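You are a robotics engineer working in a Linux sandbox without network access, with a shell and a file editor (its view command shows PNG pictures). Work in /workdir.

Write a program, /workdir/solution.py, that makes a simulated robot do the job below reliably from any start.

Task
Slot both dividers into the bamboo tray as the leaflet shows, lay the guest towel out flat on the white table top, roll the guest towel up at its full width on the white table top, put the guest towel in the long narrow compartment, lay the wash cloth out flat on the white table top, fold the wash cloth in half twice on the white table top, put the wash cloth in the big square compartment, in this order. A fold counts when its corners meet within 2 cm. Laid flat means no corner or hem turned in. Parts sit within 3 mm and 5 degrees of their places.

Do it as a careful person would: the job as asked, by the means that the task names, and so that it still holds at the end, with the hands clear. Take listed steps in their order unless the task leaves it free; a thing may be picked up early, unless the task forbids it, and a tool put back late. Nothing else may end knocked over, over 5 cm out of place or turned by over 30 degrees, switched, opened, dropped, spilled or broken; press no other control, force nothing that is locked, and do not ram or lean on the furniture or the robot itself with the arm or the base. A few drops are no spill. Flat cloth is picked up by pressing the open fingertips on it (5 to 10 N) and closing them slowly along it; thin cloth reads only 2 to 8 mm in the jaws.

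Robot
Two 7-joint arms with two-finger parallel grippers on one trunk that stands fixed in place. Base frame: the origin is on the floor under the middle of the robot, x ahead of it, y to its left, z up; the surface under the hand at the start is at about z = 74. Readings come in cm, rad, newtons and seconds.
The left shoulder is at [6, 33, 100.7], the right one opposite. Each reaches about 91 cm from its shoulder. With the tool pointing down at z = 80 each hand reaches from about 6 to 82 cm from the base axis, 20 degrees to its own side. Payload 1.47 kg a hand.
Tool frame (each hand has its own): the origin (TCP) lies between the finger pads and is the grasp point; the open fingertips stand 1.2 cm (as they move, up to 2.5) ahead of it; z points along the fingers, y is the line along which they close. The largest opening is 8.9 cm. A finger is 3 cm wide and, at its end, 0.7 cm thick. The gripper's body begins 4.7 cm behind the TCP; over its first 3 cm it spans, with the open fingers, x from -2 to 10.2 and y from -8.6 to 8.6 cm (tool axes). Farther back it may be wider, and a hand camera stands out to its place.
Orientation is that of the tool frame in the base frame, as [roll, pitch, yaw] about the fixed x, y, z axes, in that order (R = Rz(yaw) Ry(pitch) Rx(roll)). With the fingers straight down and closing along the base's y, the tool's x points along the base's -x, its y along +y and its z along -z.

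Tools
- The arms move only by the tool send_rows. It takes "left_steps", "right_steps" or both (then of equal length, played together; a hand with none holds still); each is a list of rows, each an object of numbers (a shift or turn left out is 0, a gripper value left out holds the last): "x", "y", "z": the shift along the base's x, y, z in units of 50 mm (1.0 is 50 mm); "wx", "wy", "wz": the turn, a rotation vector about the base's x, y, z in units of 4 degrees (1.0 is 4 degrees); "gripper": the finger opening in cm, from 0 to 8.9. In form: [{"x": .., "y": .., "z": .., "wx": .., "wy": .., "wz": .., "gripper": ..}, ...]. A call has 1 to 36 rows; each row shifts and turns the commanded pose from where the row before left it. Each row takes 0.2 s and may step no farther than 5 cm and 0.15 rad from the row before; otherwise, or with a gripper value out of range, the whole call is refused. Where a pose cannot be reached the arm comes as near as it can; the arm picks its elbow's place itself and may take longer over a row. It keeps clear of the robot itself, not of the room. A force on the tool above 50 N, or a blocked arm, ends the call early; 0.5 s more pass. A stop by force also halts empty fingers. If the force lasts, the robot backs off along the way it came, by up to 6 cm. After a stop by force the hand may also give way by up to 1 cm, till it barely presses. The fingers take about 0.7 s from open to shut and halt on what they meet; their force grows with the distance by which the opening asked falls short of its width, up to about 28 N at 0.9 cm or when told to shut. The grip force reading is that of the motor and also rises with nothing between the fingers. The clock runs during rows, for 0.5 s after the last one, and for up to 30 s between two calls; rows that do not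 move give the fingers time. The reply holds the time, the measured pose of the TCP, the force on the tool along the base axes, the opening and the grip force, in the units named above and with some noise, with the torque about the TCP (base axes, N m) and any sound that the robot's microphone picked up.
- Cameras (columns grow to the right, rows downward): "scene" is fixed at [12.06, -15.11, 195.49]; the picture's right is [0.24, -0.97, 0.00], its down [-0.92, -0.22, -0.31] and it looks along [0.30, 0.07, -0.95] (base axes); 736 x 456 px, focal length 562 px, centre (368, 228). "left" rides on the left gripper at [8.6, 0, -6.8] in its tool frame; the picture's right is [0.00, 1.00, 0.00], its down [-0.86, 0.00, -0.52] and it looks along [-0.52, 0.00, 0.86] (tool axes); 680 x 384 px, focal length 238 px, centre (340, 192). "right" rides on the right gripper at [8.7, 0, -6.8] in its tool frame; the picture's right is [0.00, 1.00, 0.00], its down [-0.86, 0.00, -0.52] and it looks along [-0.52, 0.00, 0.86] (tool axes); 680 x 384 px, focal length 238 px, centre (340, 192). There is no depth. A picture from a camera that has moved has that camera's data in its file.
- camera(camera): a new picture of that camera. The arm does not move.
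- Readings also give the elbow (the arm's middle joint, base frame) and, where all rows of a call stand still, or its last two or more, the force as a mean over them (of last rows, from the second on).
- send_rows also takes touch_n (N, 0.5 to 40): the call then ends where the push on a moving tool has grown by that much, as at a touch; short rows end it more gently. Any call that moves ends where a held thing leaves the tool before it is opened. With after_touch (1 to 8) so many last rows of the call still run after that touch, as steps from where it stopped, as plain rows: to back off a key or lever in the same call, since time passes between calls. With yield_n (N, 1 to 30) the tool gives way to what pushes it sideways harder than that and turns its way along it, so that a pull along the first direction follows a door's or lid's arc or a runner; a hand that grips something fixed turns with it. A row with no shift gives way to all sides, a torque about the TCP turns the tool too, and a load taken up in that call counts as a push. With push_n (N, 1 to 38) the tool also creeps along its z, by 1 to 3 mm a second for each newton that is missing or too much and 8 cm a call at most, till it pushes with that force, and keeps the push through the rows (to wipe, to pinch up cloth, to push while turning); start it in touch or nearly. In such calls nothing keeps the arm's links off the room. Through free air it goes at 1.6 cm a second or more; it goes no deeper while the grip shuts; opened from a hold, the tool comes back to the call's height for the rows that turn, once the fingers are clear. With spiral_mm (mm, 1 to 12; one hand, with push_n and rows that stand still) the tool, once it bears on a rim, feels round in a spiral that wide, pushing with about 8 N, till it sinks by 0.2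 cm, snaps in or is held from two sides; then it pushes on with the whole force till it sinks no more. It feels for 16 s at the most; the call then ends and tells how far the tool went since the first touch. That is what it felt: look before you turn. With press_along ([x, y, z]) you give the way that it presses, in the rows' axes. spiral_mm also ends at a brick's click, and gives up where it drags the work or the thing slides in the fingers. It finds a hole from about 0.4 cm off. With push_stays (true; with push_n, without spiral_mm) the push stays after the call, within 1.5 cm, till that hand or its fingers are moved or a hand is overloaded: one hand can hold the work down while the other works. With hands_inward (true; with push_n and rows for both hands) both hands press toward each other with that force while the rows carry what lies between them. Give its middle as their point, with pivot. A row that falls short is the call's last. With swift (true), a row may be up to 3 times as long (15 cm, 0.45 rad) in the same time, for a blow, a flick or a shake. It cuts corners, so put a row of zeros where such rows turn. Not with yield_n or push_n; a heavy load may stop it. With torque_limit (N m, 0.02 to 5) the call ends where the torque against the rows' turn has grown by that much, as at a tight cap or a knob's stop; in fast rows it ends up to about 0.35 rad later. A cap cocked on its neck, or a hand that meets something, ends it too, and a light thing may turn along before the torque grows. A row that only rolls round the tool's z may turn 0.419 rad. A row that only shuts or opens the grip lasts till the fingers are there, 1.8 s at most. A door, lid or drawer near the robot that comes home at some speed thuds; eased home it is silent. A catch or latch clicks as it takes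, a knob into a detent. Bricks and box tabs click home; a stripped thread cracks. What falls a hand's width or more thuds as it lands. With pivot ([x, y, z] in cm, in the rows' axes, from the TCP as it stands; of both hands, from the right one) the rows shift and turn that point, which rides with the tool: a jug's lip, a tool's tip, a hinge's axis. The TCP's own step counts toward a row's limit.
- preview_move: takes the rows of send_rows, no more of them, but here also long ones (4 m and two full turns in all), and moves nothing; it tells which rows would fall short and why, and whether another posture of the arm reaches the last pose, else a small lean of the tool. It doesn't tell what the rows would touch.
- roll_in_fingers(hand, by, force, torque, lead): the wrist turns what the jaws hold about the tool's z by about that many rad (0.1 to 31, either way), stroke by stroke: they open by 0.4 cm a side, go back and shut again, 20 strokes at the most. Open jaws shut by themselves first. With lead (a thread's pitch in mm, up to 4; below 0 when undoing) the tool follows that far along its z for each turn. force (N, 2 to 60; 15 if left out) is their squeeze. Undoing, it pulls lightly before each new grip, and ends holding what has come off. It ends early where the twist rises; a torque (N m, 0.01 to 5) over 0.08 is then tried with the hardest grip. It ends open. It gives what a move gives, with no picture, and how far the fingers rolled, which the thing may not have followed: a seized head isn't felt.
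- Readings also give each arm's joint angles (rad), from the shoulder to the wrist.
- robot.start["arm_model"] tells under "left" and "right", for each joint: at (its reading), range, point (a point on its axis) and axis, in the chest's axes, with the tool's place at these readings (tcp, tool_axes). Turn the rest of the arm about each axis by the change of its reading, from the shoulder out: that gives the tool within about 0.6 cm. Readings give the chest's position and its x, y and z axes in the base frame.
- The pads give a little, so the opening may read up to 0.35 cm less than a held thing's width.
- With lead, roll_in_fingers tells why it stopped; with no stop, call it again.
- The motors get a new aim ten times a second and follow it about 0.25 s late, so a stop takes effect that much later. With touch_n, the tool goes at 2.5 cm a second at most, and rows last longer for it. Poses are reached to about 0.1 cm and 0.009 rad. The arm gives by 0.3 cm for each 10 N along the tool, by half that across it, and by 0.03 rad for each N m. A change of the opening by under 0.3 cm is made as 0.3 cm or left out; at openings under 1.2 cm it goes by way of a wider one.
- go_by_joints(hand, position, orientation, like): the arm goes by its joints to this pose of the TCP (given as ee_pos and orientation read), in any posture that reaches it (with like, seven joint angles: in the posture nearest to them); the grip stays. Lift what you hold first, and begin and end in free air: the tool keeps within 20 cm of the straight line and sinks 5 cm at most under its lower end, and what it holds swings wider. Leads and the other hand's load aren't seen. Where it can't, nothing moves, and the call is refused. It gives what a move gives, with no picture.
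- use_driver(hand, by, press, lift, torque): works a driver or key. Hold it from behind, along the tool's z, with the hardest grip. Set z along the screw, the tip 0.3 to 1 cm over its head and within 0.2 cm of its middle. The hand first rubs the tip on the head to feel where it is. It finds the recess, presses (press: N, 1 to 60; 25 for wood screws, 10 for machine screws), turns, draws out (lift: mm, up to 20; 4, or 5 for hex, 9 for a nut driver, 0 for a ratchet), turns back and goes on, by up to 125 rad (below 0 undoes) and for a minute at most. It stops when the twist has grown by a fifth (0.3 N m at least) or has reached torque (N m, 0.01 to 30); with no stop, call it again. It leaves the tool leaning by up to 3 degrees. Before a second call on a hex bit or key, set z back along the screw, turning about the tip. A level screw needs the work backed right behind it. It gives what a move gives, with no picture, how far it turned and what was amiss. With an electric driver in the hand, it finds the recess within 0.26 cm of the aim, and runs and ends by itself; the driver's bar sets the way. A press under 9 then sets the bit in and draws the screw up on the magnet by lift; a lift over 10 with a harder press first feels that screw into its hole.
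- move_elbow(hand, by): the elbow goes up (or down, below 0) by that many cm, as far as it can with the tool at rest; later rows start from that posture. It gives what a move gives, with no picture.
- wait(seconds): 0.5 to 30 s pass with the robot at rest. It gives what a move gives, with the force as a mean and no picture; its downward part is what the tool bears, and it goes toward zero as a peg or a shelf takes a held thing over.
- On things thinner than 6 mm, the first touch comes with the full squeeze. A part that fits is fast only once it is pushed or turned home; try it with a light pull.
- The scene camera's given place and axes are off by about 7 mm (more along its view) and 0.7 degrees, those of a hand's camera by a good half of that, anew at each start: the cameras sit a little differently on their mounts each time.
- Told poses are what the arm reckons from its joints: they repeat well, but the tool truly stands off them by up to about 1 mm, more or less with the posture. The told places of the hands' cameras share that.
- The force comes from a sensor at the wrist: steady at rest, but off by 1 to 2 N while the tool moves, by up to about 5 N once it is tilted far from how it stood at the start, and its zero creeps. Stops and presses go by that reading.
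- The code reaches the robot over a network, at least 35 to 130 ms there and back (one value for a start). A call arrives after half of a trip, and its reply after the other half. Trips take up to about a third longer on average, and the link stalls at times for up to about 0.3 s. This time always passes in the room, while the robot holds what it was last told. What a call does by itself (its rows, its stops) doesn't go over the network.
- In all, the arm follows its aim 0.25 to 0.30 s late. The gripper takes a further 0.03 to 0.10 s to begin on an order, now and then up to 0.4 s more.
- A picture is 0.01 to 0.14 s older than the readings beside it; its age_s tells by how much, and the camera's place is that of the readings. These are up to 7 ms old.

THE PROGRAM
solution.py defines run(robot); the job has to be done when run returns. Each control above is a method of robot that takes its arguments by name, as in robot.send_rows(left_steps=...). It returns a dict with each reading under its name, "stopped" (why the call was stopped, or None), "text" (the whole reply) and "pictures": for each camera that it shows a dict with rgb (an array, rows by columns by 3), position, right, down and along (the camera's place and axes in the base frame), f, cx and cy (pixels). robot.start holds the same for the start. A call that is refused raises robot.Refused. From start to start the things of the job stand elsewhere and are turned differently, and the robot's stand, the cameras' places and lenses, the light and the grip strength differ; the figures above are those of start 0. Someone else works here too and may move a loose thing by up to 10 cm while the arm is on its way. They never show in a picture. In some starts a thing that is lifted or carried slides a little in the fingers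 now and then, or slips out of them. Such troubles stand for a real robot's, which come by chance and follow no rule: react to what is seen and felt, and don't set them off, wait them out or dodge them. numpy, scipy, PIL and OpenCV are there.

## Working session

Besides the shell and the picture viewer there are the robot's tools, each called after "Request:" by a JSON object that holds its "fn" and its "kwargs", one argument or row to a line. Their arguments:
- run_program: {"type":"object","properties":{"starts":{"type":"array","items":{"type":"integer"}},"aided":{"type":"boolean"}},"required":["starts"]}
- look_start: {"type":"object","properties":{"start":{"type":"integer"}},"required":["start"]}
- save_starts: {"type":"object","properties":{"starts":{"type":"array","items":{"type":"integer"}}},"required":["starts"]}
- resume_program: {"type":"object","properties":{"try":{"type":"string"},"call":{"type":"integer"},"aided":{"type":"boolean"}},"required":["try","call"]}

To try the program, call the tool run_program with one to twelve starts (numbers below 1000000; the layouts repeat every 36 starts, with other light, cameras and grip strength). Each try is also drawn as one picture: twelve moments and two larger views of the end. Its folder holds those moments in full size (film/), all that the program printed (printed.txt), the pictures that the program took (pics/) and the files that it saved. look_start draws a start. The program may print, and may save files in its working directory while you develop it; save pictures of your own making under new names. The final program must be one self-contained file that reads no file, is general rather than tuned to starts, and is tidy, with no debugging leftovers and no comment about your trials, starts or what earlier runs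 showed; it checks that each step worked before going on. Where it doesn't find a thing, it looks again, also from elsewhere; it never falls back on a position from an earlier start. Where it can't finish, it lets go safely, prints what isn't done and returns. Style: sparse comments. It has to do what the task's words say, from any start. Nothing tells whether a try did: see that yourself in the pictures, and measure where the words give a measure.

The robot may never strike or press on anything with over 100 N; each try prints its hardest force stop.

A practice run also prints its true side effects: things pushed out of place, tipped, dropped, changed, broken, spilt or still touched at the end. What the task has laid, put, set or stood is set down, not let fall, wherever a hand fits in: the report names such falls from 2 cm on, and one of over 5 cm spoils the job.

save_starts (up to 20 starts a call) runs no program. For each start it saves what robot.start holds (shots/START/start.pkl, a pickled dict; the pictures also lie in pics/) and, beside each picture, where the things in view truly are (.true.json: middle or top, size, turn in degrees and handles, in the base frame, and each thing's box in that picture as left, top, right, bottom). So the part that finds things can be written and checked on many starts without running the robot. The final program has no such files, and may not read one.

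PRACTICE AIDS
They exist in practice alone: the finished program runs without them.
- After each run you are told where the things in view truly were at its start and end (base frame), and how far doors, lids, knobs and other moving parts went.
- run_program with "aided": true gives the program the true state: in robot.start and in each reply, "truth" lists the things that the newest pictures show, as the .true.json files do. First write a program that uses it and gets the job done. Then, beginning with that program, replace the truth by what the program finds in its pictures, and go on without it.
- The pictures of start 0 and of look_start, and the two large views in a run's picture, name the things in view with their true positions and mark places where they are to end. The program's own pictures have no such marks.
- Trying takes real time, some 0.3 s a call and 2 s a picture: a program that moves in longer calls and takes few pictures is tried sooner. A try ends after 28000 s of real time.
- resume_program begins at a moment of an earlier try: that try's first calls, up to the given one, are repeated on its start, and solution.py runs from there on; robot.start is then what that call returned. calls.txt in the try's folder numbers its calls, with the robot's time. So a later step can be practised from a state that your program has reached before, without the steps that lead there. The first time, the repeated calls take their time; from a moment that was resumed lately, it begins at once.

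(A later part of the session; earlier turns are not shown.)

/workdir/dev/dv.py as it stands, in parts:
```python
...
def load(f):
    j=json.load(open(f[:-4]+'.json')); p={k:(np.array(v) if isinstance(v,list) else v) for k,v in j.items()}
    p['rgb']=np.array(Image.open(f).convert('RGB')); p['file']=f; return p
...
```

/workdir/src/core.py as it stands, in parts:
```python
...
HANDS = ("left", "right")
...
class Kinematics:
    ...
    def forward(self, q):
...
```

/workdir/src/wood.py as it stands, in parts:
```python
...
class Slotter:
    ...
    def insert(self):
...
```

```bash
cd /workdir; cat src/sight.py
```

```text
from core import *

# ---------------------------------------------------------------- seeing

TABLE = 74.0
TRAY = vec(30.8, 34.2, 4.5)
WALL = 0.6
LONG = vec(32.8, 0.6, 5.0)
SHORT = vec(19.3, 0.6, 5.0)
CROSS = vec(-5.0, 3.8)  # where the dividers meet, in the tray's frame
PLAIN, HIDDEN, BAMBOO, WALNUT, GREEN, YELLOW = range(6)


def remount(pic, mount):
    """The picture's camera, shifted by mount[:3] and turned by mount[3:] in its own axes."""
    axes = np.array([pic["right"], pic["down"], pic["along"]], float).T
    new = axes @ turn(mount[3:])
    return {**pic, "position": np.array(pic["position"]) + axes @ mount[:3],
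            "right": new[:, 0], "down": new[:, 1], "along": new[:, 2]}


def sample(image, px, border=0, nearest=False):
    px = np.asarray(px, np.float32)
    flat = px.reshape(-1, 1, 2) if px.ndim != 3 else px
    out = cv2.remap(image, flat[..., 0], flat[..., 1], cv2.INTER_NEAREST if nearest else cv2.INTER_LINEAR,
                    borderMode=cv2.BORDER_CONSTANT, borderValue=border)
    return out.reshape(px.shape[:-1] + image.shape[2:])


def colours(rgb):
    """Per pixel: log red/green, log green/blue and log brightness."""
    f = np.log(cv2.GaussianBlur(rgb.astype(np.float32), (0, 0), 0.8) + 3)
    return np.stack([f[..., 0] - f[..., 1], f[..., 1] - f[..., 2], f[..., 1]], -1)


class Grid:
    """A patch of the table seen from above: rows along x, columns along y."""

    def __init__(self, low, high, step):
        self.low, self.step = np.asarray(low, float), step
        self.xy = np.stack(np.meshgrid(np.arange(low[0], high[0], step), np.arange(low[1], high[1], step),
                                       indexing="ij"), -1)

    def points(self, z):
        return np.dstack([self.xy, np.full(self.xy.shape[:2], z)])

    @classmethod
    def around(cls, xy, radius, step):
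        return cls(xy[:2] - radius, xy[:2] + radius, step)

    def cell(self, xy):
        return ((np.asarray(xy) - self.low) / self.step)[..., ::-1]

    def disc(self, diameter):
        n = int(diameter / self.step) | 1
        return cv2.getStructuringElement(cv2.MORPH_ELLIPSE, (n, n))

    def opened(self, mask, diameter):
        return cv2.morphologyEx(mask.astype(np.uint8), cv2.MORPH_OPEN, self.disc(diameter)) > 0

    def closed(self, mask, diameter):
        return cv2.morphologyEx(mask.astype(np.uint8), cv2.MORPH_CLOSE, self.disc(diameter)) > 0

    def area(self, mask):
        return float(mask.sum()) * self.step ** 2

    def pieces(self, mask, least):
        labels, count = ndimage.label(mask, np.ones((3, 3)))
        sizes = np.bincount(labels.ravel())[1:] * self.step ** 2
        return [labels == k + 1 for k in np.argsort(-sizes) if sizes[k] >= least]

    def rectangle(self, mask):
        """Middle, length, breadth and heading of the smallest rectangle round the mask."""
        c, (a, b), degrees = cv2.minAreaRect(self.xy[mask].astype(np.float32))
        return vec(*c), max(a, b), min(a, b), math.radians(degrees + (0 if a >= b else 90))


WHOLE = Grid((15, -100), (115, 85), 0.3)


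def white_of(pic):
    spots = project(pic, Grid((45, -60), (90, 45), 1.5).points(TABLE))
    seen = sample(colours(pic["rgb"]), spots).reshape(-1, 3)
    return np.median(seen[seen[:, 2] > 4], 0)[:2]


class View:
    """A picture whose pixels are sorted by material."""

    def __init__(self, pic, white, mount):
        self.raw, self.pic = pic, remount(pic, mount)
        c = colours(pic["rgb"])
        a, b, self.light = c[..., 0] - white[0], c[..., 1] - white[1], c[..., 2]
        self.tint = np.hypot(a, b)
        self.level = np.percentile(self.light[self.tint < 0.1], 80)
        rgb = cv2.GaussianBlur(pic["rgb"].astype(np.float32), (0, 0), 0.6)
        self.warmth = rgb[..., 0] - rgb[..., 2] * np.float32(math.exp(white.sum()))
        self.shade = -rgb[..., 1]
        kind = np.full(a.shape, PLAIN, np.uint8)
        kind[self.light < self.level - 1.0] = HIDDEN
        lit = c[..., 2] + np.maximum(a, 0) > self.level - 1.75
        kind[lit & (self.tint > 0.21) & (a > 0) & (b > 0)] = BAMBOO
        kind[lit & (a > 0.14) & (b > 0.04) & (b < np.maximum(2 * a - 0.19, 1.05 * a))] = WALNUT
        kind[lit & (b > 0.22) & (a < 0.39 * b)] = YELLOW
        kind[lit & (a < -0.1) & (b > -0.02) & (b < -1.5 * a)] = GREEN
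        self.kind = kind

    def kinds(self, pts):
        return sample(self.kind, project(self.pic, pts), HIDDEN, nearest=True)

    def hide(self, box, margin):
        self.kind[silhouette(self.pic, box, margin)] = HIDDEN

    def upright(self, grid, kinds, heights):
        """Where these materials fill all these heights, as far as this view can tell."""
        return np.all([np.isin(self.kinds(grid.points(z)), kinds) for z in heights], 0)

    def ripple(self, middle, along, half=1.1):
        """How much the brightness changes along a short line; None where it is out of sight."""
        line = middle + np.linspace(-half, half, 23)[:, None] * along
        if (self.kinds(line) == HIDDEN).mean() > 0.5:
            return None
        return float(np.abs(np.diff(sample(self.light, project(self.pic, line)))).sum())


class Box:
    SIGNS = np.array([[x, y, z] for x in (-1, 1) for y in (-1, 1) for z in (-1, 1)], float)

    def __init__(self, size, p, R):
        self.size, self.p, self.R = size, np.asarray(p, float), R

    @classmethod
    def standing(cls, size, xy, yaw, foot=TABLE):
        return cls(size, at(xy, foot + size[2] / 2), turn(UP * yaw))

    @property
    def yaw(self):
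        return angle(self.R[:, 0])

    def point(self, local):
        return self.p + np.asarray(local, float) @ self.R.T

    def corners(self):
        return self.point(self.SIGNS * self.size / 2)

    def nudged(self, d):
        """Shifted by d[:3] and turned by d[3:] in its own axes."""
        return Box(self.size, self.point(d[:3]), self.R @ turn(d[3:]))

    def reversed(self):
        return self.nudged(vec(0, 0, 0, 0, 0, math.pi))


def outline(view, box, span, kinds):
    """Points of the box's outline, where the picture has them, their normals, and how many were in sight."""
    local = Box.SIGNS * box.size / 2
    hull = cv2.convexHull(project(view.pic, box.corners()).astype(np.float32), returnPoints=False)[:, 0]
    inner = project(view.pic, box.p)
    points, normals = [], []
    for i, j in zip(hull, np.roll(hull, -1)):
        u, v = project(view.pic, box.point(local[[i, j]]))
        count = int(np.clip(norm(v - u) / 4, 5, 40))
        n = perp(unit(v - u))
        points += [local[i] + (local[j] - local[i]) * t for t in np.linspace(0, 1, count + 4)[2:-2]]
        normals += [n * np.sign(n @ (u - inner))] * count
    points, normals = np.array(points), np.array(normals)
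    px = project(view.pic, box.point(points))
    t = np.arange(-span - 3, span + 3.01, 0.5)
    lines = px[:, None] + t[None, :, None] * normals[:, None]
    kind = sample(view.kind, lines, HIDDEN, nearest=True)
    mine, behind = np.isin(kind, kinds), (kind == PLAIN) | (kind == BAMBOO) & (BAMBOO not in kinds)
    on_wood = (kind[:, -6:] == BAMBOO).all(1, keepdims=True) & (BAMBOO not in kinds)
    behind &= (kind == BAMBOO) == on_wood
    signal = np.where(on_wood, sample(view.shade, lines), sample(view.warmth, lines))
    fall = np.pad(signal[:, :-2] - signal[:, 2:], ((0, 0), (1, 1))).clip(0)
    edge = np.where(mine[:, 2:-10] & behind[:, 11:-1] & behind[:, 12:], fall[:, 6:-6], 0)
    best = (edge * np.exp(-0.5 * (t[6:-6] / span) ** 2)).argmax(1)
    row = np.arange(len(px))
    near = best[:, None] + 6 + np.arange(-4, 5)
    weight = fall[row[:, None], near] ** 2
    offset = (weight * t[near]).sum(1) / np.maximum(weight.sum(1), 1e-6)
    good = edge[row, best] > 3
    in_sight = (good | np.isin(kind[:, len(t) // 2 + np.array([-4, 6])], (PLAIN, BAMBOO, WALNUT)).all(1)).sum()
    return points[good], (px + offset[:, None] * normals)[good], normals[good], in_sight


def fit(box, views, kinds, freedom, spans=(8, 4, 2), mount=None):
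    """Fit a box to its outline. `freedom` is how far it may be off in each of its own six axes.

    With `mount`, the camera's mount is fitted too. Returns the box, the share of the outline that agrees
    and the mount."""
    first, freedom = box, np.asarray(freedom, float)
    spread = np.r_[freedom, np.repeat([0.5, 0.008], 3) * (mount is not None)]
    free, state = spread > 0, np.zeros(12)

    def misses(x, found):
        state[free] = x * spread[free]
        moved_box, out = first.nudged(state[:6]), []
        for view, (points, px, normals, _) in zip(views, found):
            pic = view.pic if mount is None else remount(view.raw, state[6:])
            out.append(((project(pic, moved_box.point(points)) - px) * normals).sum(1))
        return np.concatenate(out)

    if mount is not None:
        state[6:] = mount
    x = state[free] / spread[free]
    for span in spans:
        found = [outline(view, box, span, kinds) for view in views]
        if sum(len(f[0]) for f in found) < 8:
            return box, 0.0, mount
        for _ in range(4):
            error = misses(x, found)
            J = np.stack([misses(x + 1e-3 * e, found) - error for e in np.eye(len(x))], 1) * 1e3
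            weight = 1 / (1 + (error / (0.25 * span)) ** 2)
            x = x - np.linalg.solve(J.T * weight @ J + np.eye(len(x)), J.T * weight @ error + x)
        error = misses(x, found)
        box = first.nudged(state[:6])
        if mount is not None:
            for view in views:
                view.pic = remount(view.raw, state[6:])
    close = max(1.0, 0.15 * views[0].pic["f"] / norm(box.p - views[0].pic["position"]))
    return box, (np.abs(error) < close).sum() / max(sum(f[3] for f in found), 40), state[6:].copy()


WOOD = (BAMBOO, WALNUT)
SLIDING = vec(3, 3, 0, 0, 0, 0.2)


def table_edges(view):
    """The x of the table's near edge and the y of its left edge."""
    grid = Grid((15, -10), (85, 90), 0.25)
    light = sample(view.light, project(view.pic, grid.points(TABLE)), float(view.level))
    plain = view.kinds(grid.points(TABLE)) == PLAIN
    bright = np.where(plain, light > view.level - 0.33, np.nan)
    x, y = grid.xy[:, 0, 0], grid.xy[0, :, 1]

    def share(patch, axis):
        return np.nansum(patch, axis) / np.maximum(np.isfinite(patch).sum(axis), 1)

    near = x[(share(bright[:, y < 42], 1) < 0.5) & (x < 50)]
    left = y[(share(bright[x > 50], 0) < 0.5) & (y > 35)]
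    return (near.max() if len(near) else None), (left.min() if len(left) else None)


def find_tray(view):
    mask = WHOLE.opened(WHOLE.closed(view.upright(WHOLE, WOOD, (TABLE + 0.5, TABLE + 4.3)), 1.5), 9)
    fits = []
    for piece in WHOLE.pieces(mask, 400):
        middle, _, _, yaw = WHOLE.rectangle(piece)
        for a in (yaw, yaw + math.pi / 2):
            fits.append(fit(Box.standing(TRAY, middle, a), [view], WOOD, vec(3, 3, 0.3, 0.01, 0.01, 0.2), (16, 8, 4))[:2])
    box, share = max(fits, key=lambda f: f[1], default=(None, 0))
    return Box.standing(TRAY, box.p, box.yaw) if share > 0.45 else None


def right_way_tray(tray, views):
    """The tray or the tray turned end for end, whichever has its three slots where they belong."""
    x, y, _ = TRAY / 2 - WALL - 0.45
    slots = [(vec(CROSS[0], y, 2), 0), (vec(CROSS[0], -y, 2), 0), (vec(x, CROSS[1], 2), 1)]
    options = (tray, tray.reversed())
    seen = [[v.ripple(b.point(place), b.R[:, axis]) for b in options] for v in views for place, axis in slots]
    scores = np.mean([pair for pair in seen if None not in pair] or [[0, 0]], 0)
    return options[scores.argmax()] if scores.max() > 2 * scores.min() else None


def silhouette(pic, box, margin=0):
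    mask = np.zeros(pic["rgb"].shape[:2], np.uint8)
    corners = Box(box.size + 2 * margin, box.p, box.R).corners()
    hull = cv2.convexHull(np.clip(project(pic, corners) * 8, -3e4, 3e4).astype(np.int32))
    return cv2.fillConvexPoly(mask, hull, 1, shift=3) > 0


def strips(view, length, grid, allowed):
    """Places and headings of dark wooden strips of about this length, the likeliest first."""
    mask = (view.kinds(grid.points(TABLE + 3)) == WALNUT) & allowed(grid.xy)
    field = cv2.dilate(mask.astype(np.float32), np.ones((2, 2)))
    field += 0.08 * np.minimum(ndimage.distance_transform_edt(mask) * grid.step, 2.5).astype(np.float32)
    t = np.arange(-0.68 * length, 0.68 * length, grid.step)
    weights = np.clip((length / 2 - np.abs(t)) / (0.08 * length), -1, 1)
    half, angles, scores = len(t) // 2 + 1, np.radians(np.arange(0, 180, 2)), []
    for a in angles:
        kernel = np.zeros((2 * half + 1,) * 2, np.float32)
        np.add.at(kernel, tuple(np.round(half + t * heading(a)[:, None] / grid.step).astype(int)), weights)
        scores.append(cv2.filter2D(field, -1, kernel / weights.clip(0).sum(), borderType=cv2.BORDER_CONSTANT))
    best, which, found = np.max(scores, 0), np.argmax(scores, 0), []
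    while best.max() > 0.6 and len(found) < 3:
        cell = np.unravel_index(best.argmax(), best.shape)
        found.append((grid.xy[cell], angles[which[cell]]))
        best[np.linalg.norm(grid.xy - grid.xy[cell], axis=-1) < 8] = 0
    return found


def fit_divider(views, size, middle, yaw):
    """A divider in any attitude, from a strip in the first view and its looks in the others."""
    gains = [np.where(v.kind == WALNUT, 1, np.where(v.kind == HIDDEN, 0, -1)).astype(np.int8) for v in views]
    spot = project(views[0].pic, at(middle, TABLE + 3))
    guesses = []
    for roll in np.radians(np.arange(-75, 91, 15)):
        for pitch in (-0.24, -0.12, 0, 0.12, 0.24):
            R = turn(UP * yaw) @ turn(vec(0, pitch, 0)) @ turn(vec(roll, 0, 0))
            lowest = TABLE + np.abs(R[2]) @ size / 2
            for z in np.arange(lowest, TABLE + 8.5, 0.7):
                box = Box(size, on_plane(views[0].pic, spot, z), R)
                guesses.append((sum(int(g[silhouette(v.pic, box)].sum()) for v, g in zip(views, gains)), box))
    guesses.sort(key=lambda g: -g[0])
    fits = [fit(box, views, (WALNUT,), vec(2, 1, 1, 0.2, 0.1, 0.1), (8, 5, 3, 2))[:2] for _, box in guesses[:6]]
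    box, share = max(fits, key=lambda f: f[1])
    if share < 0.35:
        return None
    if box.R[2, 2] > 0.985 and abs(box.R[2, 0]) < 0.035:
        box = Box(size, box.p, turn(UP * box.yaw))
        box = fit(box, views[:1], (WALNUT,), vec(1, 0.3, 0.05, 0, 0, 0.02), (3, 2))[0]
    return box


def right_way_long(box, views, known=None):
    """The long divider with its ribs on its -y face and toward +x. `known` is where +x pointed last."""
    if known is not None and box.R[:, 0] @ known < 0:
        box = box.reversed()
    standing = abs(box.R[2, 2]) > 0.5
    if standing and known is not None:
        return box
    others = [box.reversed()] if standing else [box.nudged(vec(0, 0, 0, math.pi, 0, 0))]
    if not standing and known is None:
        others += [box.reversed(), others[0].reversed()]
    options = [box] + others
    facing = [max((b.p - v.pic["position"]) @ b.R[:, 1] for v in views) for b in options]
    scores = [np.mean([v.ripple(b.point(vec(CROSS[1], -0.85, 1.2)), b.R[:, 0]) or 0 for v in views])
              * (standing or f > 0) for b, f in zip(options, facing)]
    return options[np.argmax(scores) if max(scores) > 0.6 else np.argmin(facing)]
```

```bash
cd /workdir; cat dev/rows.py dev/sm.py dev/lg.sh dev/vs.py dev/ed.py dev/hooks.py; python3 dev/rows.py 056 'p*.png' 220 7; nproc; free -g
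```

```text
import sys,glob; sys.path.insert(0,'/workdir/dev')
from dv import *
# rows.py RUN pattern width maxcols [crop x0 x1]: one row per start
run,pat,w,mc=sys.argv[1],sys.argv[2],int(sys.argv[3]),int(sys.argv[4])
ims=[]
dirs=sorted(glob.glob(f'/workdir/runs/{run}_start*'),key=lambda d:int(d.split('start')[-1]))
if len(sys.argv)>5: dirs=[d for d in dirs if d.split('start')[-1] in sys.argv[5:]]
for d in dirs:
    fs=sorted(glob.glob(d+'/'+pat))[-mc:]; row=[np.array(Image.open(f).convert('RGB')) for f in fs]
    if not row: continue
    cv2.putText(row[0],d.split('start')[-1],(3,row[0].shape[0]-12),0,.7,(255,0,255),2)
    ims+=row+[np.zeros_like(row[0])]*(mc-len(row))
grid(ims,mc,w)
import sys,re,glob
run=sys.argv[1]; starts=sys.argv[2:] or sorted((d.split('start')[-1] for d in glob.glob(f'/workdir/runs/{run}_start*')),key=int)
for s in starts:
    out=[]
    for l in open(f'/workdir/runs/{run}_start{s}/log.txt'):
        m=re.match(r'\[(\d+) (\d+)s\] (\S+) ?(.*)',l)
        if not m: continue
        c,t,k,r=m.groups()
        if k=='look':
            p=r.split(); sz=re.search(r'([\d.]+)x([\d.]+)',r)
            out.append(f'{p[0]}{p[1]}{p[2][1:].lstrip("0")}' if not out or out[-1] not in ('F','A','B','[flat','fold') else f'{p[0]}:{sz[1]}x{sz[2]}')
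        elif k=='slot': out.append('s' if 'True' in r else 'f')
        elif k=='seated' and 'False' in r: out.append('UNSEATED')
        elif k=='lay': out.append('T' if 'True' in r else 'W')
        elif k=='find_lane': out.append('lane'+r.split('None')[-1].replace(' ','').replace('.00',''))
        elif k=='flatten': out.append(f'@{t}s'); out.append('[flat')
        elif k=='flip': out.append('F')
        elif k=='wrap_tail': out.append('A')
        elif k=='tuck_tail': out.append('B')
        elif k=='fold': out.append('fold')
        elif k=='folded': out.append(('ok' if 'True' in r else 'NO')+'('+r.split()[1]+' '+r.split()[2]+')')
        elif k=='corners' : 
            d=re.findall(r'\[([\d., ]+)\]',r); out.append('d'+d[-1].replace(' ','') if d else 'd?')
        elif k=='stow': out.append('stow:'+r.split()[1]+f'@{t}s')
        elif k=='in_tray': out.append('in'+re.sub(r'^\D+ \D+? ','',r).replace(' ',','))
        elif k=='STOP': out.append('!r' if 'out of reach' in r else '!BLOCK')
        elif k in ('LOST','BADROLL','set_down','retrieve','park','SLIPPED','SOUND','refind_tray'): out.append(k)
    print(f'== {s}:',' '.join(out))
#!/bin/bash
# lg.sh RUN pattern starts...
r=$1; p=$2; shift; shift
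for s in "$@"; do echo "== $s"; egrep "$p" /workdir/runs/${r}_start$s/log.txt | sed 's/  */ /g; s/stopped in row//; s/the force on the tool changed by as much as was asked; the commanded pose now [a-z]*/TOUCH/; s/the commanded pose is now the measured one//; s/array//g; s/\[ /[/g; s/ \]/]/g; s/ -> None//' | cut -c1-${W:-200}; done
import sys,glob; sys.path.insert(0,'/workdir/dev')
from dv import *
# vs.py cols width pattern...
fs=[f for p in sys.argv[3:] for f in sorted(glob.glob('/workdir/runs/'+p))]
ims=[]
for f in fs:
    im=np.array(Image.open(f).convert('RGB')); cv2.putText(im,f.split('start')[-1].split('/')[0],(3,im.shape[0]-5),0,.7,(255,0,255),2); ims.append(im)
grid(ims,int(sys.argv[1]),int(sys.argv[2])); print(len(ims))
def sub(f,a,b,n=1):
    f='/workdir/'+f; s=open(f).read(); assert s.count(a)>=1,(f,a); open(f,'w').write(s.replace(a,b) if n==0 else s.replace(a,b,n))
def between(f,a,b,new):
    f='/workdir/'+f; s=open(f).read(); i=s.index(a); j=s.index(b,i) if b else len(s); open(f,'w').write(s[:i]+new+s[j:])
import sys; sys.path[:0]=['/workdir/src','/workdir/dev']
import numpy as np, math, pickle, time, functools, traceback
import core
from core import *
np.set_printoptions(precision=2,suppress=True,linewidth=200)
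LOG=open('log.txt','a',buffering=1)
RIG=[None]
def log(*a):
    t=RIG[0].now.get('t',0) if RIG[0] else 0
    print(f'[{CALLS[0]} {t:.0f}s]',*a,file=LOG)
CALLS=[0]
def truth(rig=None): return {t['name']:t for t in (rig or RIG[0]).now.get('truth',[])}
_take=Rig.take
def take(self,r):
    RIG[0]=self; CALLS[0]+=1
    r=_take(self,r)
    for k in r:
        if 'sound' in k or 'heard' in k: log('SOUND',k,r[k])
    return r
Rig.take=take
_send=Rig.send
def send(self,rows,**o):
    try: r=_send(self,rows,**o)
    except Slipped as e: log('SLIPPED',str(e)[:50],*[(self.pose(h)[:3],self.width(h)) for h in rows]); raise
    if r and not ("touch_n" in o and "as much as was asked" in r): log("STOP",o,r[:110],*[(self.pose(h)[:3],self.force(h)) for h in rows])
    return r
Rig.send=send
def fmt(v):
    if hasattr(v,'yaw') and hasattr(v,'size'): return f'Box({v.p},{math.degrees(v.yaw):.1f})'
    if isinstance(v,(float,np.floating)): return f'{v:.2f}'
    if isinstance(v,(tuple,list)): return '('+', '.join(fmt(x) for x in v[:8])+')'
    s=str(v); return type(v).__name__ if ' object at ' in s or len(s)>150 else s
def trace(owner,name,after=None):
    f=getattr(owner,name)
    @functools.wraps(f)
    def g(*a,**k):
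        r=f(*a,**k); log(name,'->',fmt(r),after(*a,**k) if after else ''); return r
    setattr(owner,name,g)
def resume(robot):
    if 'arm_model' not in robot.start or 'left_ee_pos' not in robot.start:
        s=robot.wait(seconds=0.5); s['arm_model']=pickle.load(open('/workdir/shots/0/start.pkl','rb'))['arm_model']; robot.start=s
2
               total        used        free      shared  buff/cache   available
Mem:               3           0           3           0           0           3
Swap:              0           0           0
```

View /workdir/dev/a.png

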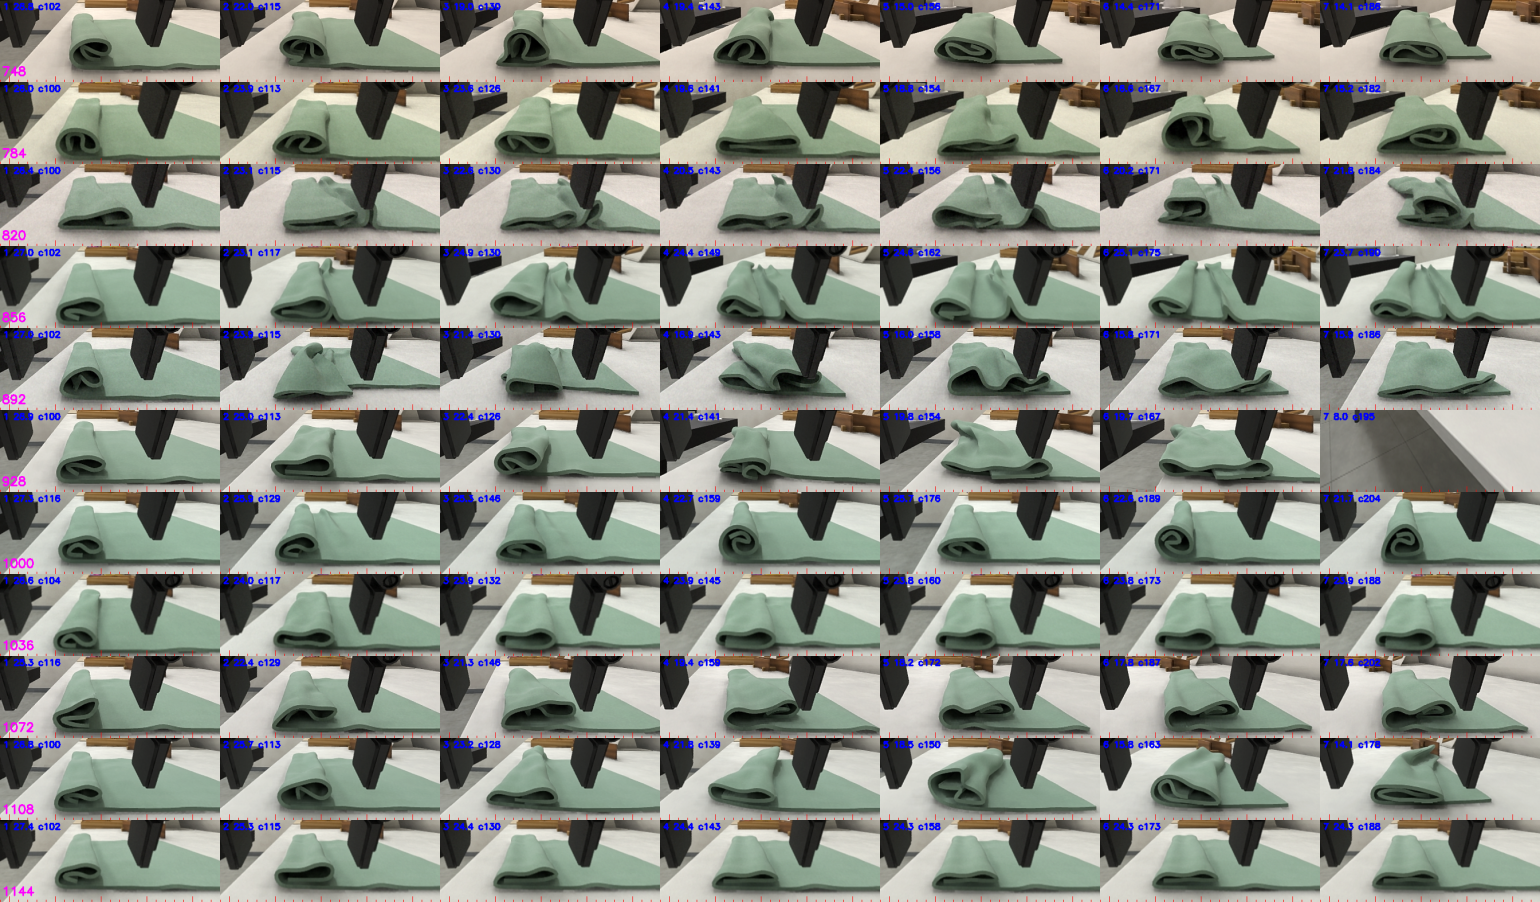

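```bash
cd /workdir; python3 dev/sm.py 055 | cut -c1-900; python3 dev/rows.py 055 'p*.png' 220 7
```

```text
== 1: s s lane(39.25,55,42.75,1.30) 1w.33 2w.40 3w.41 4w.43 park 5g.29 W 6g.79 T 7g1.01 @370s [flat 8:31.4x27.9 F 9:27.1x28.0 !r A 10:14.5x29.2 B 11:9.1x28.8 in8.78,24.96],80.0 stow:True@578s 12w.43 13w.45 14w.64 W 15w1.01 @684s [flat fold 16:14.8x27.9 ok(14.7x27.7 gap1.0) d2.9,3.0,26.6,26.7,27.2,27.4 !r !r !r !r !r !r !r !r !r fold 17:14.6x22.3 NO(21.9x14.3 gap2.5) d3.0,4.5,10.0,10.2,14.5,14.7 18w.41 W 19w.56 20w.69 W 21w.85 W 22w.87 T 23w1.01 @975s [flat fold 24:14.8x28.2 NO(14.7x27.9 gap2.1) d1.8,2.6,25.6,25.7,27.5,27.7 25w.54 T 26w.51 W 27w.51 W 28w.51 W 29w.52 T 30w.48 W 31w.55 T 32w.50 W 33w.61 T 34w.57 W 35w.99 @1451s [flat fold 36:14.1x28.2 ok(14.0x27.9 gap0.8) d0.4,1.6,26.4,26.7,27.5,27.8 !r !r !r !r !r !r !r !r !r fold !r !r !r
== 2: s s lane(29,54.25,37,-1) 1w.32 2w.34 park 3g.28 W 4g.77 T 5g1.00 6g.81 W 7g.91 T 8g.90 W 9g1.01 @475s [flat 10:31.5x27.7 F 11:26.7x27.9 !r A 12:22.2x28.5 B 13:19.3x28.3 !r !r !r A 14:12.2x28.8 B 15:9.9x28.9 set_down 16g.23 T 17g.24 W 18g.33 W 19g.87 T 20g.93 W 21g1.00 @977s [flat 22:31.4x27.6 F 23:26.9x27.8 SLIPPED set_down 24g.68 T 25g.70 W 26g1.01 @1186s [flat 27:31.4x27.7 F 28:27.1x27.9 SLIPPED set_down 29g.68 T 30g.70 W 31g1.01 @1400s [flat 32:31.4x27.8 F 33:25.3x27.8 A
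== 5: s s !r !r lane(24.50,60.25,37,4.70) 1w.33 2w.35 park 3g.29 W 4g.78 T 5g.98 6g.79 W 7g.93 T 8g1.01 @407s [flat 9:31.4x27.8 F 10:27.3x27.8 !r A 11:22.5x28.1 B 12:14.5x28.4 A 13:11.0x28.8 B 14:10.0x28.8 A 15:11.7x28.6 BADROLL set_down 16g.28 W 17g.30 W 18g.30 W 19g.28 T 20g.31 W 21g.34 W 22g.37 W 23g.41 24g.40 W 25g.41 W 26g.76 W 27g.93 T 28g1.01 @1260s [flat 29:31.7x27.8 F 30:27.1x27.9 !r A 31:19.8x28.9 B 32:15.2x28.8 SLIPPED set_down 33g.41 T 34g.93
== 7: s s lane(34,55.50,37.50,-7.10) 1w.30 2w.32 park 3g.26 !r !r !r !r !r set_down 4g.27 !r !r !r !r !r set_down 5g.27 !r !r !r !r !r set_down 6g.28 !r !r !r !r !r set_down 7g.28 !r !r !r !r !r set_down 8g.28 !r !r !r !r !r set_down 9g.28 !r !r !r !r !r set_down 10g.28 !r !r !r !r !r set_down 11g.28 !r !r !r !r !r set_down 12g.28 !r !r !r !r !r set_down 13g.28 !r !r !r !r !r set_down 14g.28 !r !r !r !r !r set_down 15g.29 !r !r !r !r !r set_down 16g.29 !r !r !r !r !r set_down 17g.29 !r !r !r !r !r set_down 18g.29 !r !r !r !r !r set_down
== 9: s s lane(39.25,60.75,42.75,-7.70) 1w.29 2w.35 park 3g.28 W 4g.82 T 5g1.00 @316s [flat 6:31.7x27.8 F 7:26.2x27.9 A 8:13.0x28.6 B 9:13.1x29.8 A 10:13.5x29.6 BADROLL set_down 11g.36 T 12g.65 W 13g.99 @625s [flat 14:33.3x27.8 F 15:27.0x28.1 !r A 16:18.0x28.8 B 17:15.0x28.5 A 18:8.9x29.3 B 19:8.2x29.2 in8.69,26.05],80.8 stow:True@903s 20w.35 21w.37 W 22w.82 W 23w.86 W 24w.72 T 25w1.01 @1106s [flat fold 26:14.0x28.0 ok(13.9x27.8 gap0.7) d0.7,1.3,26.2,26.8,27.1,27.7 !r !r !r !r !r !r !r !r fold !r 27w.37 NO(19.3x13.8 gap1.0) d1.3,2.1,9.2,10.1,11.3,12.2 28w.36 W 29w.28 W 30w.34 W 31w.78 T 32w.86 W 33w.99 @1428s [flat fold 34:14.5x27.9 ok(14.4x27.6 gap1.2) d1.7,3.2,26.5,26.8,27.2,27.3 !r !r !r !r !r !r !r !r !r fold 35:14.7x23.7 NO(23.1x14.4 gap4.0) d3.2,6.8,10.5,11.0,17.2,17.2
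== 11: s s lane(38.75,65,42.25,-1.10) 1w.32 2w.36 park 3g.29 W 4g.84 T 5g1.01 T 6g1.01 @352s [flat SLIPPED set_down 7g.99 @398s [flat 8:32.3x27.9 F 9:27.1x27.9 !r A 10:11.5x28.8 B 11:12.5x29.3 BADROLL set_down 12g.30 W 13g.78 T 14g.91 W 15g1.01 @710s [flat set_down 16g1.00 @752s [flat 17:34.3x27.6 F 18:28.2x28.1 !r !r !r !r !r !r A 19:17.0x28.7 B 20:17.2x29.0 A 21:10.3x30.2 B 22:7.5x30.0 in8.55,26.63],80.4 stow:True@1034s 23w.36 24w.53 25w.96 T 26w1.01 @1143s [flat fold 27:14.3x28.3 ok(14.2x28.0 gap0.6) d1.0,1.7,27.1,27.1,27.5,27.6 !r !r !r !r !r !r !r !r !r fold 28:14.2x21.2 NO(20.7x13.9 gap1.8) d0.9,5.8,8.6,8.6,14.4,14.4 29w.39 30w.42 W 31w.93 W 32w1.01 @1352s [flat fold 33:14.3x28.2 ok(14.1x28.1 gap1.7) d1.3,2.7,24.4,25.5,26.6,27.7 !r !r !r !r !r !r !r !r !r fold 34:14.3x21.2 NO(20.7x14.0 gap1.1) d1.2,1.6,12.2,13.2,13.4,14.4 35w.39 36w.44 W 37w.74 W
== 15: SLIPPED !r !r !r !r f f SLIPPED !r !r s !r !r SLIPPED s lane(29,74.75,37,10.30) 1w.32 2w.36 park 3g.29 4g.34 W 5g.80 T 6g1.00 @506s [flat 7:29.9x27.9 F 8:24.8x28.1 A 9:19.0x29.0 B 10:16.0x28.7 A 11:9.8x29.3 B 12:8.9x29.4 in8.73,26.02],79.7 stow:True@770s 13w.36 14w.44 15w.88 T 16w1.00 @866s [flat fold 17:14.1x27.7 ok(14.0x27.5 gap1.1) d0.9,2.1,25.0,25.3,26.7,27.0 !r !r !r !r !r !r !r !r fold !r 18w.37 NO(19.6x14.2 gap1.3) d0.9,2.0,10.8,10.9,12.7,12.8 19w.37 W 20w.45 W 21w.61 W 22w.82 T 23w1.00 @1118s [flat fold 24:14.0x28.1 ok(14.0x27.9 gap0.7) d0.5,1.8,27.2,27.2,27.3,27.3 !r !r !r !r !r !r !r !r !r fold 25:14.5x23.1 NO(22.5x14.0 gap3.1) d1.9,9.8,10.1,11.2,20.9,20.9 26w.41 27w.45 W 28w.49 29w.55 W 30w.95 W 31w1.01 @1386s [flat fold 32:14.3x27.8 ok(14.2x27.6 gap0.8) d1.0,1.6,26.0,26.4,27.0,27.4 !r !r !r !r !r !r !r !r fold !r 33w.36 NO(18.6x14.2 gap0.7) d1.5,2.3,7.4,8.0,8.9,9.2 34w
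== 20: s s lane(23.75,59.50,37,5.30) 1w.31 2w.34 park 3g.29 W 4g.82 T 5g1.01 @322s [flat 6:31.5x27.7 F 7:26.9x27.8 A 8:19.0x28.7 B 9:17.0x28.5 A 10:12.2x29.3 B 11:8.0x29.0 in80.9 stow:False@603s 12g.22 set_down retrieve 13g.18 14g.21 W 15g.36 W 16g.51 T 17g1.01 @827s [flat 18:32.5x27.7 F 19:28.0x27.8 !r !r !r !r A !r !r !r !r 20g.49 !r B 21:19.7x27.6 A 22:13.1x29.4 B 23:9.6x29.3 set_down 24g.25 T 25g.26 SLIPPED set_down 26g.18 27g.21 W 28g.67 T 29g.99 @1292s [flat 30:32.0x27.7 F 31:26.5x27.8 !r !r !r !r A !r !r !r !r 32g.53 !r !r !r !r !r !r !r !r !r !r !r !r !r !r !r !r !r !r !r B !r 33g.53 !r A
== 26: s s !r !r !r lane(33.50,71,37,10.30) 1w.30 2w.36 park 3g.28 W 4g.80 T 5g1.00 @314s [flat 6:31.5x27.7 F 7:26.9x27.8 !r !r !r !r A !r 8g.51 B 9:15.5x28.4 A 10:9.8x29.0 B 11:9.5x29.1 A 12:11.3x29.0 BADROLL set_down 13g.29 T 14g.23 W 15g.46 T 16g1.00 @747s [flat 17:32.2x27.7 F 18:27.6x27.7 !r !r !r !r A !r 19g.36 B 20:12.5x29.5 A 21:10.0x29.6 B 22:9.4x28.9 A 23:9.4x29.3 BADROLL set_down 24g.24 T 25g.58 W 26g.78 T 27g.99 @1179s [flat 28:31.5x27.7 F 29:26.6x27.8 A 30:18.0x28.8 B 31:14.7x28.4 A 32:10.4x28.8 B 33:9.5x29.1 A 34:8.7x29.4 BADROLL set_down 35g.21 T
== 28: s s lane(33.50,50.25,37,-13) 1w.34 2w.35 park 3g.28 W 4g.80 T 5g1.01 @329s [flat 6:32.3x27.9 F 7:27.9x27.8 A 8:15.5x29.0 B 9:11.6x28.9 A 10:12.0x28.8 BADROLL set_down 11g.31 T 12g.68 W 13g1.00 @643s [flat 14:31.6x27.7 F 15:27.1x27.9 A 16:16.5x29.0 B 17:14.1x28.5 A 18:8.4x29.0 B 19:8.7x29.7 in8.55,24.02],81.3 stow:True@926s 20w.35 21w.39 W 22w.90 T 23w1.01 T 24w1.01 T 25w1.02 @1138s [flat fold 26:15.7x28.2 NO(15.6x28.0 gap0.8) d4.1,4.7,27.6,27.7,27.9,28.1 27w.58 T 28w.51 W 29w.52 T 30w.66 W 31w1.00 @1378s [flat fold 32:16.1x28.3 NO(15.9x28.1 gap0.7) d4.0,4.6,27.4,27.4,27.8,28.5 33w.59 T 34w.50 W
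== 30: s !r !r s lane(29.25,64,37,11.90) 1w.31 2w.34 park 3g.28 W 4g.81 T 5g1.00 @311s [flat 6:31.6x27.7 F 7:26.3x28.0 !r !r !r !r A !r 8g.51 B 9:17.2x28.8 A 10:10.6x29.2 B 11:9.3x29.4 in8.57,26.29],80.4 stow:True@583s 12w.34 13w.57 14w.97 T 15w1.01 @677s [flat !r fold !r 16w.52 ok(14.1x27.8 gap0.8) d0.4,2.1,26.4,26.7,27.1,27.4 !r !r !r !r !r !r !r !r !r !r fold !r 17w.38 NO(19.8x14.3 gap1.8) d0.4,3.6,8.5,8.8,12.0,12.2 18w.37 W 19w.45 W 20w.58 W 21w.71 T 22w1.02 @955s [flat fold 23:13.9x28.1 ok(13.8x27.9 gap0.4) d0.1,0.3,27.3,27.4,27.6,27.6 !r !r !r !r !r !r !r !r !r !r fold 24:14.4x23.6 NO(22.9x13.7 gap2.4) d0.1,10.2,10.3,11.1,21.0,21.0 25w.42 26w.45 set_down 27w.48 set_down 28w.48 SLIPPED set_down 29w.49 set_down 30w.47 set_down 31w.47 set_down 32w.47 set_down 33w.45 set_down 34w.45 W 35w.87 W 36w1.02 @1503s [flat fold
== 33: SLIPPED SLIPPED s s lane(24,65.25,37,5) 1w.33 2w.36 park 3g.28 W 4g.80 T 5g.98 6g.83 W 7g.93 T 8g1.01 @496s [flat 9:31.3x27.9 F 10:26.5x28.2 !r !r !r A !r !r !r !r 11g.50 !r B 12:14.9x28.6 A 13:8.5x29.8 B 14:12.1x29.0 BADROLL set_down 15g.31 T 16g.28 W 17g.54 W 18g.92 T 19g1.01 @938s [flat 20:31.5x27.9 !r !r F 21:27.2x27.9 A 22:20.5x28.6 B 23:17.2x28.2 A 24:10.6x29.0 B 25:10.4x28.9 SLIPPED set_down 26g.26 W 27g.26 W 28g.23 29g.23 W 30g.32 31g.30 W 32g.30 33g.30 W
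```

View /workdir/dev/a.png

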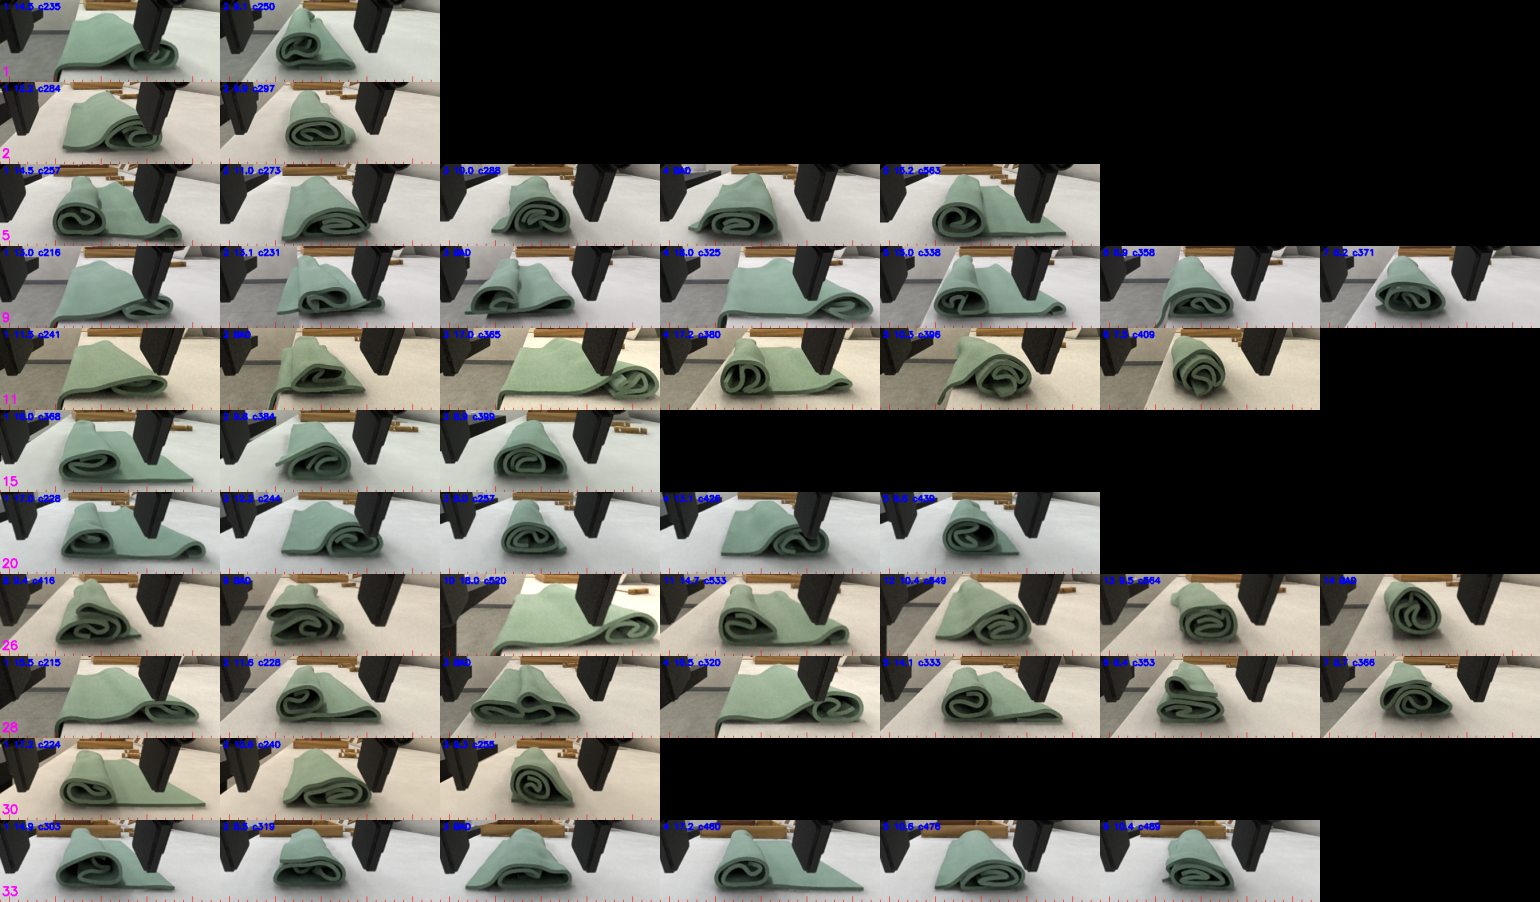

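```bash
cd /workdir; python3 - <<'E'
import pickle,sys,numpy as np
sys.path.insert(0,'src')
from core import *
np.set_printoptions(precision=2,suppress=True,linewidth=200)
s=pickle.load(open('shots/0/start.pkl','rb'))
for h in HANDS:
    k=Kinematics(s['arm_model'][h],np.array(s['chest position']))
    print(h,k.low,k.high,k.arm,k.along,k.aside)
    p,R,pts,ax=k.forward(np.zeros(7)); print(p,R); print(pts); print(ax)
E
W=260 dev/lg.sh 055 'STOP|fold' 15 | sed -n 12,30p; W=230 dev/lg.sh 055 'STOP|pinch' 7 | head -12; cat dev/dv.py | head -60
```

```text
left [-3.05 -2.02 -3.05 -0.05 -3.05 -1.66 -3.05] [3.05 2.06 3.05 3.16 3.05 3.11 3.05] 64.88119689129785 24.678561447894694 7.596525841625633
[ -4.09  33.   188.92] [[-1. -0. -0.]
 [ 0. -1.  0.]
 [-0.  0.  1.]]
[[  6.    33.   100.69]
 [  6.    33.   100.69]
 [  6.    33.   129.99]
 [ 11.26  33.   129.99]
 [  3.51  33.01 164.24]
 [  3.51  33.01 164.24]
 [ -4.09  33.   173.94]]
[[ 0.  0. -1.]
 [-0.  1.  0.]
 [ 0. -0. -1.]
 [ 0.  1. -0.]
 [-0. -0. -1.]
 [-0.  1. -0.]
 [ 0. -0. -1.]]
right [-3.05 -2.02 -3.05 -0.05 -3.05 -1.66 -3.05] [3.05 2.06 3.05 3.16 3.05 3.11 3.05] 64.87930287056291 24.684092394072795 7.599900175717956
[ -4.09 -33.   188.92] [[-1. -0. -0.]
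 [ 0. -1. -0.]
 [-0. -0.  1.]]
[[  6.   -33.   100.69]
 [  6.   -33.   100.69]
 [  6.   -33.   129.99]
 [ 11.25 -33.01 129.99]
 [  3.51 -33.   164.24]
 [  3.51 -33.   164.24]
 [ -4.09 -33.   173.94]]
[[ 0.  0.  1.]
 [-0.  1.  0.]
 [ 0. -0.  1.]
 [-0.  1.  0.]
 [ 0. -0.  1.]
 [ 0.  1.  0.]
 [-0. -0.  1.]]
[483 920s] STOP {} out of reach (([40.87, 23.65, 84.97]), ([0.1, 0.5, 0.]))
[484 921s] STOP {} out of reach (([40.87, 23.65, 84.97]), ([0.4, 0.6, -0.2]))
[485 922s] STOP {} out of reach (([40.87, 23.66, 84.97]), ([0.3, 0.6, -0.3]))
[486 923s] STOP {} out of reach (([40.87, 23.66, 84.97]), ([0.2, 0.6, -0.1]))
[487 924s] STOP {} out of reach (([40.87, 23.66, 84.97]), ([0.1, 0.7, 0.]))
[488 925s] STOP {} out of reach (([40.87, 23.66, 84.97]), ([0.1, 0.6, 0.]))
[489 926s] STOP {} out of reach (([40.87, 23.66, 84.97]), ([0.3, 0.6, 0.]))
[490 927s] STOP {} out of reach (([40.87, 23.66, 84.97]), ([0.1, 0.7, 0.]))
[490 927s] fold [0.6]
[491 928s] STOP {} out of reach (([40.88, 13.12, 109.92]), ([0.7, 0. , 0.5])) (([40.91, 23.61, 89.16]), ([-0.1, 0.9, 0.]))
[497 936s] folded False 19.6x14.2 gap1.3 [19.4, 19.5, 19.4]
[581 1144s] fold [0.36, 0.41]
[587 1157s] folded True 14.0x27.9 gap0.7 [13.7, 13.6, 13.4]
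[595 1173s] STOP {} out of reach (([40.64, 25.32, 84.58]), ([-0.2, 0.9, -0.2]))
[596 1174s] STOP {} out of reach (([40.63, 25.35, 84.56]), ([-0.2, 1. , -0.2]))
[597 1174s] STOP {} out of reach (([40.63, 25.35, 84.56]), ([-0.3, 1.1, -0.1]))
[598 1175s] STOP {} out of reach (([40.63, 25.35, 84.56]), ([-0.2, 1. , -0.1]))
[599 1176s] STOP {} out of reach (([40.63, 25.35, 84.56]), ([-0.1, 0.9, -0.2]))
[600 1177s] STOP {} out of reach (([40.63, 25.35, 84.56]), ([-0.2, 1. , -0.1]))
== 7
[135 201s] pinch [('l', 1.64, 0.01)]
[149 225s] STOP {} out of reach (([44.22, 28.59, 91.]), ([-0.3, -0.1, 0.1])) (([56.18, 6.63, 91.56]), ([0. , 0.6, -0.1]))
[150 226s] STOP {} out of reach (([44.24, 28.8 , 87.75]), ([0. , -0.1, 0.5])) (([56.19, 6.64, 91.46]), ([0.3, 0.6, 0.2]))
[152 232s] STOP {'touch_n': 3} out of reach (([56.37, 6.76, 91.02]), ([0.2, 0.4, 0.1]))
[152 232s] pinch [('-', 6.0, 0.01), ('2@1.2', 6.16, 0.03)]
[155 239s] STOP {} out of reach (([56.39, 6.58, 91.9]), ([-0.7, 0.4, 0.1]))
[156 240s] STOP {} out of reach (([56.44, 6.48, 92.61]), ([0.2, 0.5, 0.2]))
[162 254s] STOP {} out of reach (([44.43, 28.79, 91.05]), ([0.3, -0.2, 0.6])) (([55.88, 6.74, 91.59]), ([0.2, 0.4, 0.1]))
[163 255s] STOP {} out of reach (([44.48, 28.88, 87.79]), ([0. , 0. , 0.5])) (([55.89, 6.74, 91.47]), ([-0.1, 0.5, 0.]))
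[165 261s] STOP {'touch_n': 3} out of reach (([55.98, 6.81, 91.18]), ([0.1, 0.4, 0.2]))
[165 261s] pinch [('-', 5.88, 0.0), ('2@1.3', 6.04, 0.03)]
import sys; sys.path.insert(0,'/workdir/src')
from core import *
import pickle, time
from PIL import Image
np.set_printoptions(precision=2,suppress=True,linewidth=160)
def truth(rig):
    return {t['name']:t for t in rig.now.get('truth',[])}
def ortho(pic,x0,x1,y0,y1,z=74.2,s=10):
    xs=x1-(np.arange(int((x1-x0)*s))+.5)/s; ys=y1-(np.arange(int((y1-y0)*s))+.5)/s
    P=np.stack([*np.meshgrid(xs,ys,indexing='ij'),np.full((len(xs),len(ys)),z)],-1)
    uv=project(pic,P).astype(np.float32)
    return cv2.remap(pic['rgb'],uv[...,0],uv[...,1],cv2.INTER_CUBIC)
_n=[0]
def snap(rig,cam,tag='',names=('guest towel','wash cloth'),quiet=False):
    pic=rig.picture(cam); T=truth(rig)
    _n[0]+=1
    im=pic['rgb'].copy()
    for n in names:
        if n in T:
            for i,c in enumerate(T[n]['own_corners']):
                u=project(pic,vec(*c)); 
                if np.abs(u).max()<3000: cv2.circle(im,tuple(int(v) for v in u),2,(255,0,0),-1); cv2.putText(im,str(i),(int(u[0])+3,int(u[1])),0,.4,(255,0,0),1)
    cv2.putText(im,f'{_n[0]} {tag}',(5,20),0,.7,(0,0,255),2)
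    Image.fromarray(im).save(f's{_n[0]:02d}.png')
    pickle.dump(dict(pic=pic,now={k:v for k,v in rig.now.items() if k!='pictures'},tag=tag,cam=cam),open(f's{_n[0]:02d}.pkl','wb'))
    if not quiet and names[0] in T: print(_n[0],tag,{k:v for k,v in T[names[0]].items() if k not in('name','corners')})
    return pic
def st(rig,h,tag=''):
    print(tag,h,rig.pose(h),'w',rig.width(h),'F',rig.force(h),'t',rig.now['t'],(rig.now['stopped'] or '')[:45])
def pinch(rig,h,xy,yaw,w=4.0,lean=(0,0),push=7,z0=81):
    P=pose(at(xy,z0),yaw,lean,w)
    rig.move({h:[moved(P,dz=6),P]}); 
    rig.move({h:moved(P,dz=-10)},touch_n=4); st(rig,h,'touch')
    rig.send({h:[dict(gripper=float(g)) for g in [w,w,*np.linspace(w,0,8),0,0]]},push_n=push); st(rig,h,'shut')
def corners(rig,n='guest towel'):
    return np.array(truth(rig)[n]['own_corners'])
def sides(c): return np.round([norm(c[i]-c[(i+1)%4]) for i in range(4)],1)

_Rig=Rig
class Rig(_Rig):
    def __init__(self,robot):
        if 'arm_model' not in robot.start or 'left_ee_pos' not in robot.start:
            s=robot.wait(seconds=0.5); s['arm_model']=pickle.load(open('/workdir/shots/0/start.pkl','rb'))['arm_model']
            robot.start=s
        super().__init__(robot)
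        for h in HANDS:
            if self.now[h+'_grasp_force']>8: self.grip[h]=0.0
def pin(rig,spec,w=6.0,push=7,z0=80,hi=8,n=6):
    # spec: hand -> (xy,yaw,lean)
    P={h:pose(at(s[0],z0),s[1],s[2],w) for h,s in spec.items()}
    rig.move({h:[moved(p,dz=hi),p] for h,p in P.items()})
    for h,p in P.items():
        rig.move({h:moved(p,dz=76.0-z0)},touch_n=3)
    rig.send({h:[dict(gripper=float(g)) for g in [w,*np.linspace(w,0,n),0]] for h in P},push_n=push)
    for h in P: st(rig,h,'shut')
def cyaw(rig,h,xy,d,away=None):
    b=rig.bearing(h,xy); ys=[b+wrap(angle(d)+s*math.pi/2-b) for s in (1,-1)]
    if away is not None: return min(ys,key=lambda y:heading(y)@unit(away-xy)+(abs(y-b)>2.6)*9)
    return min(ys,key=lambda y:abs(y-b))
def both(rig): return rig.pose('left'),rig.pose('right')
```

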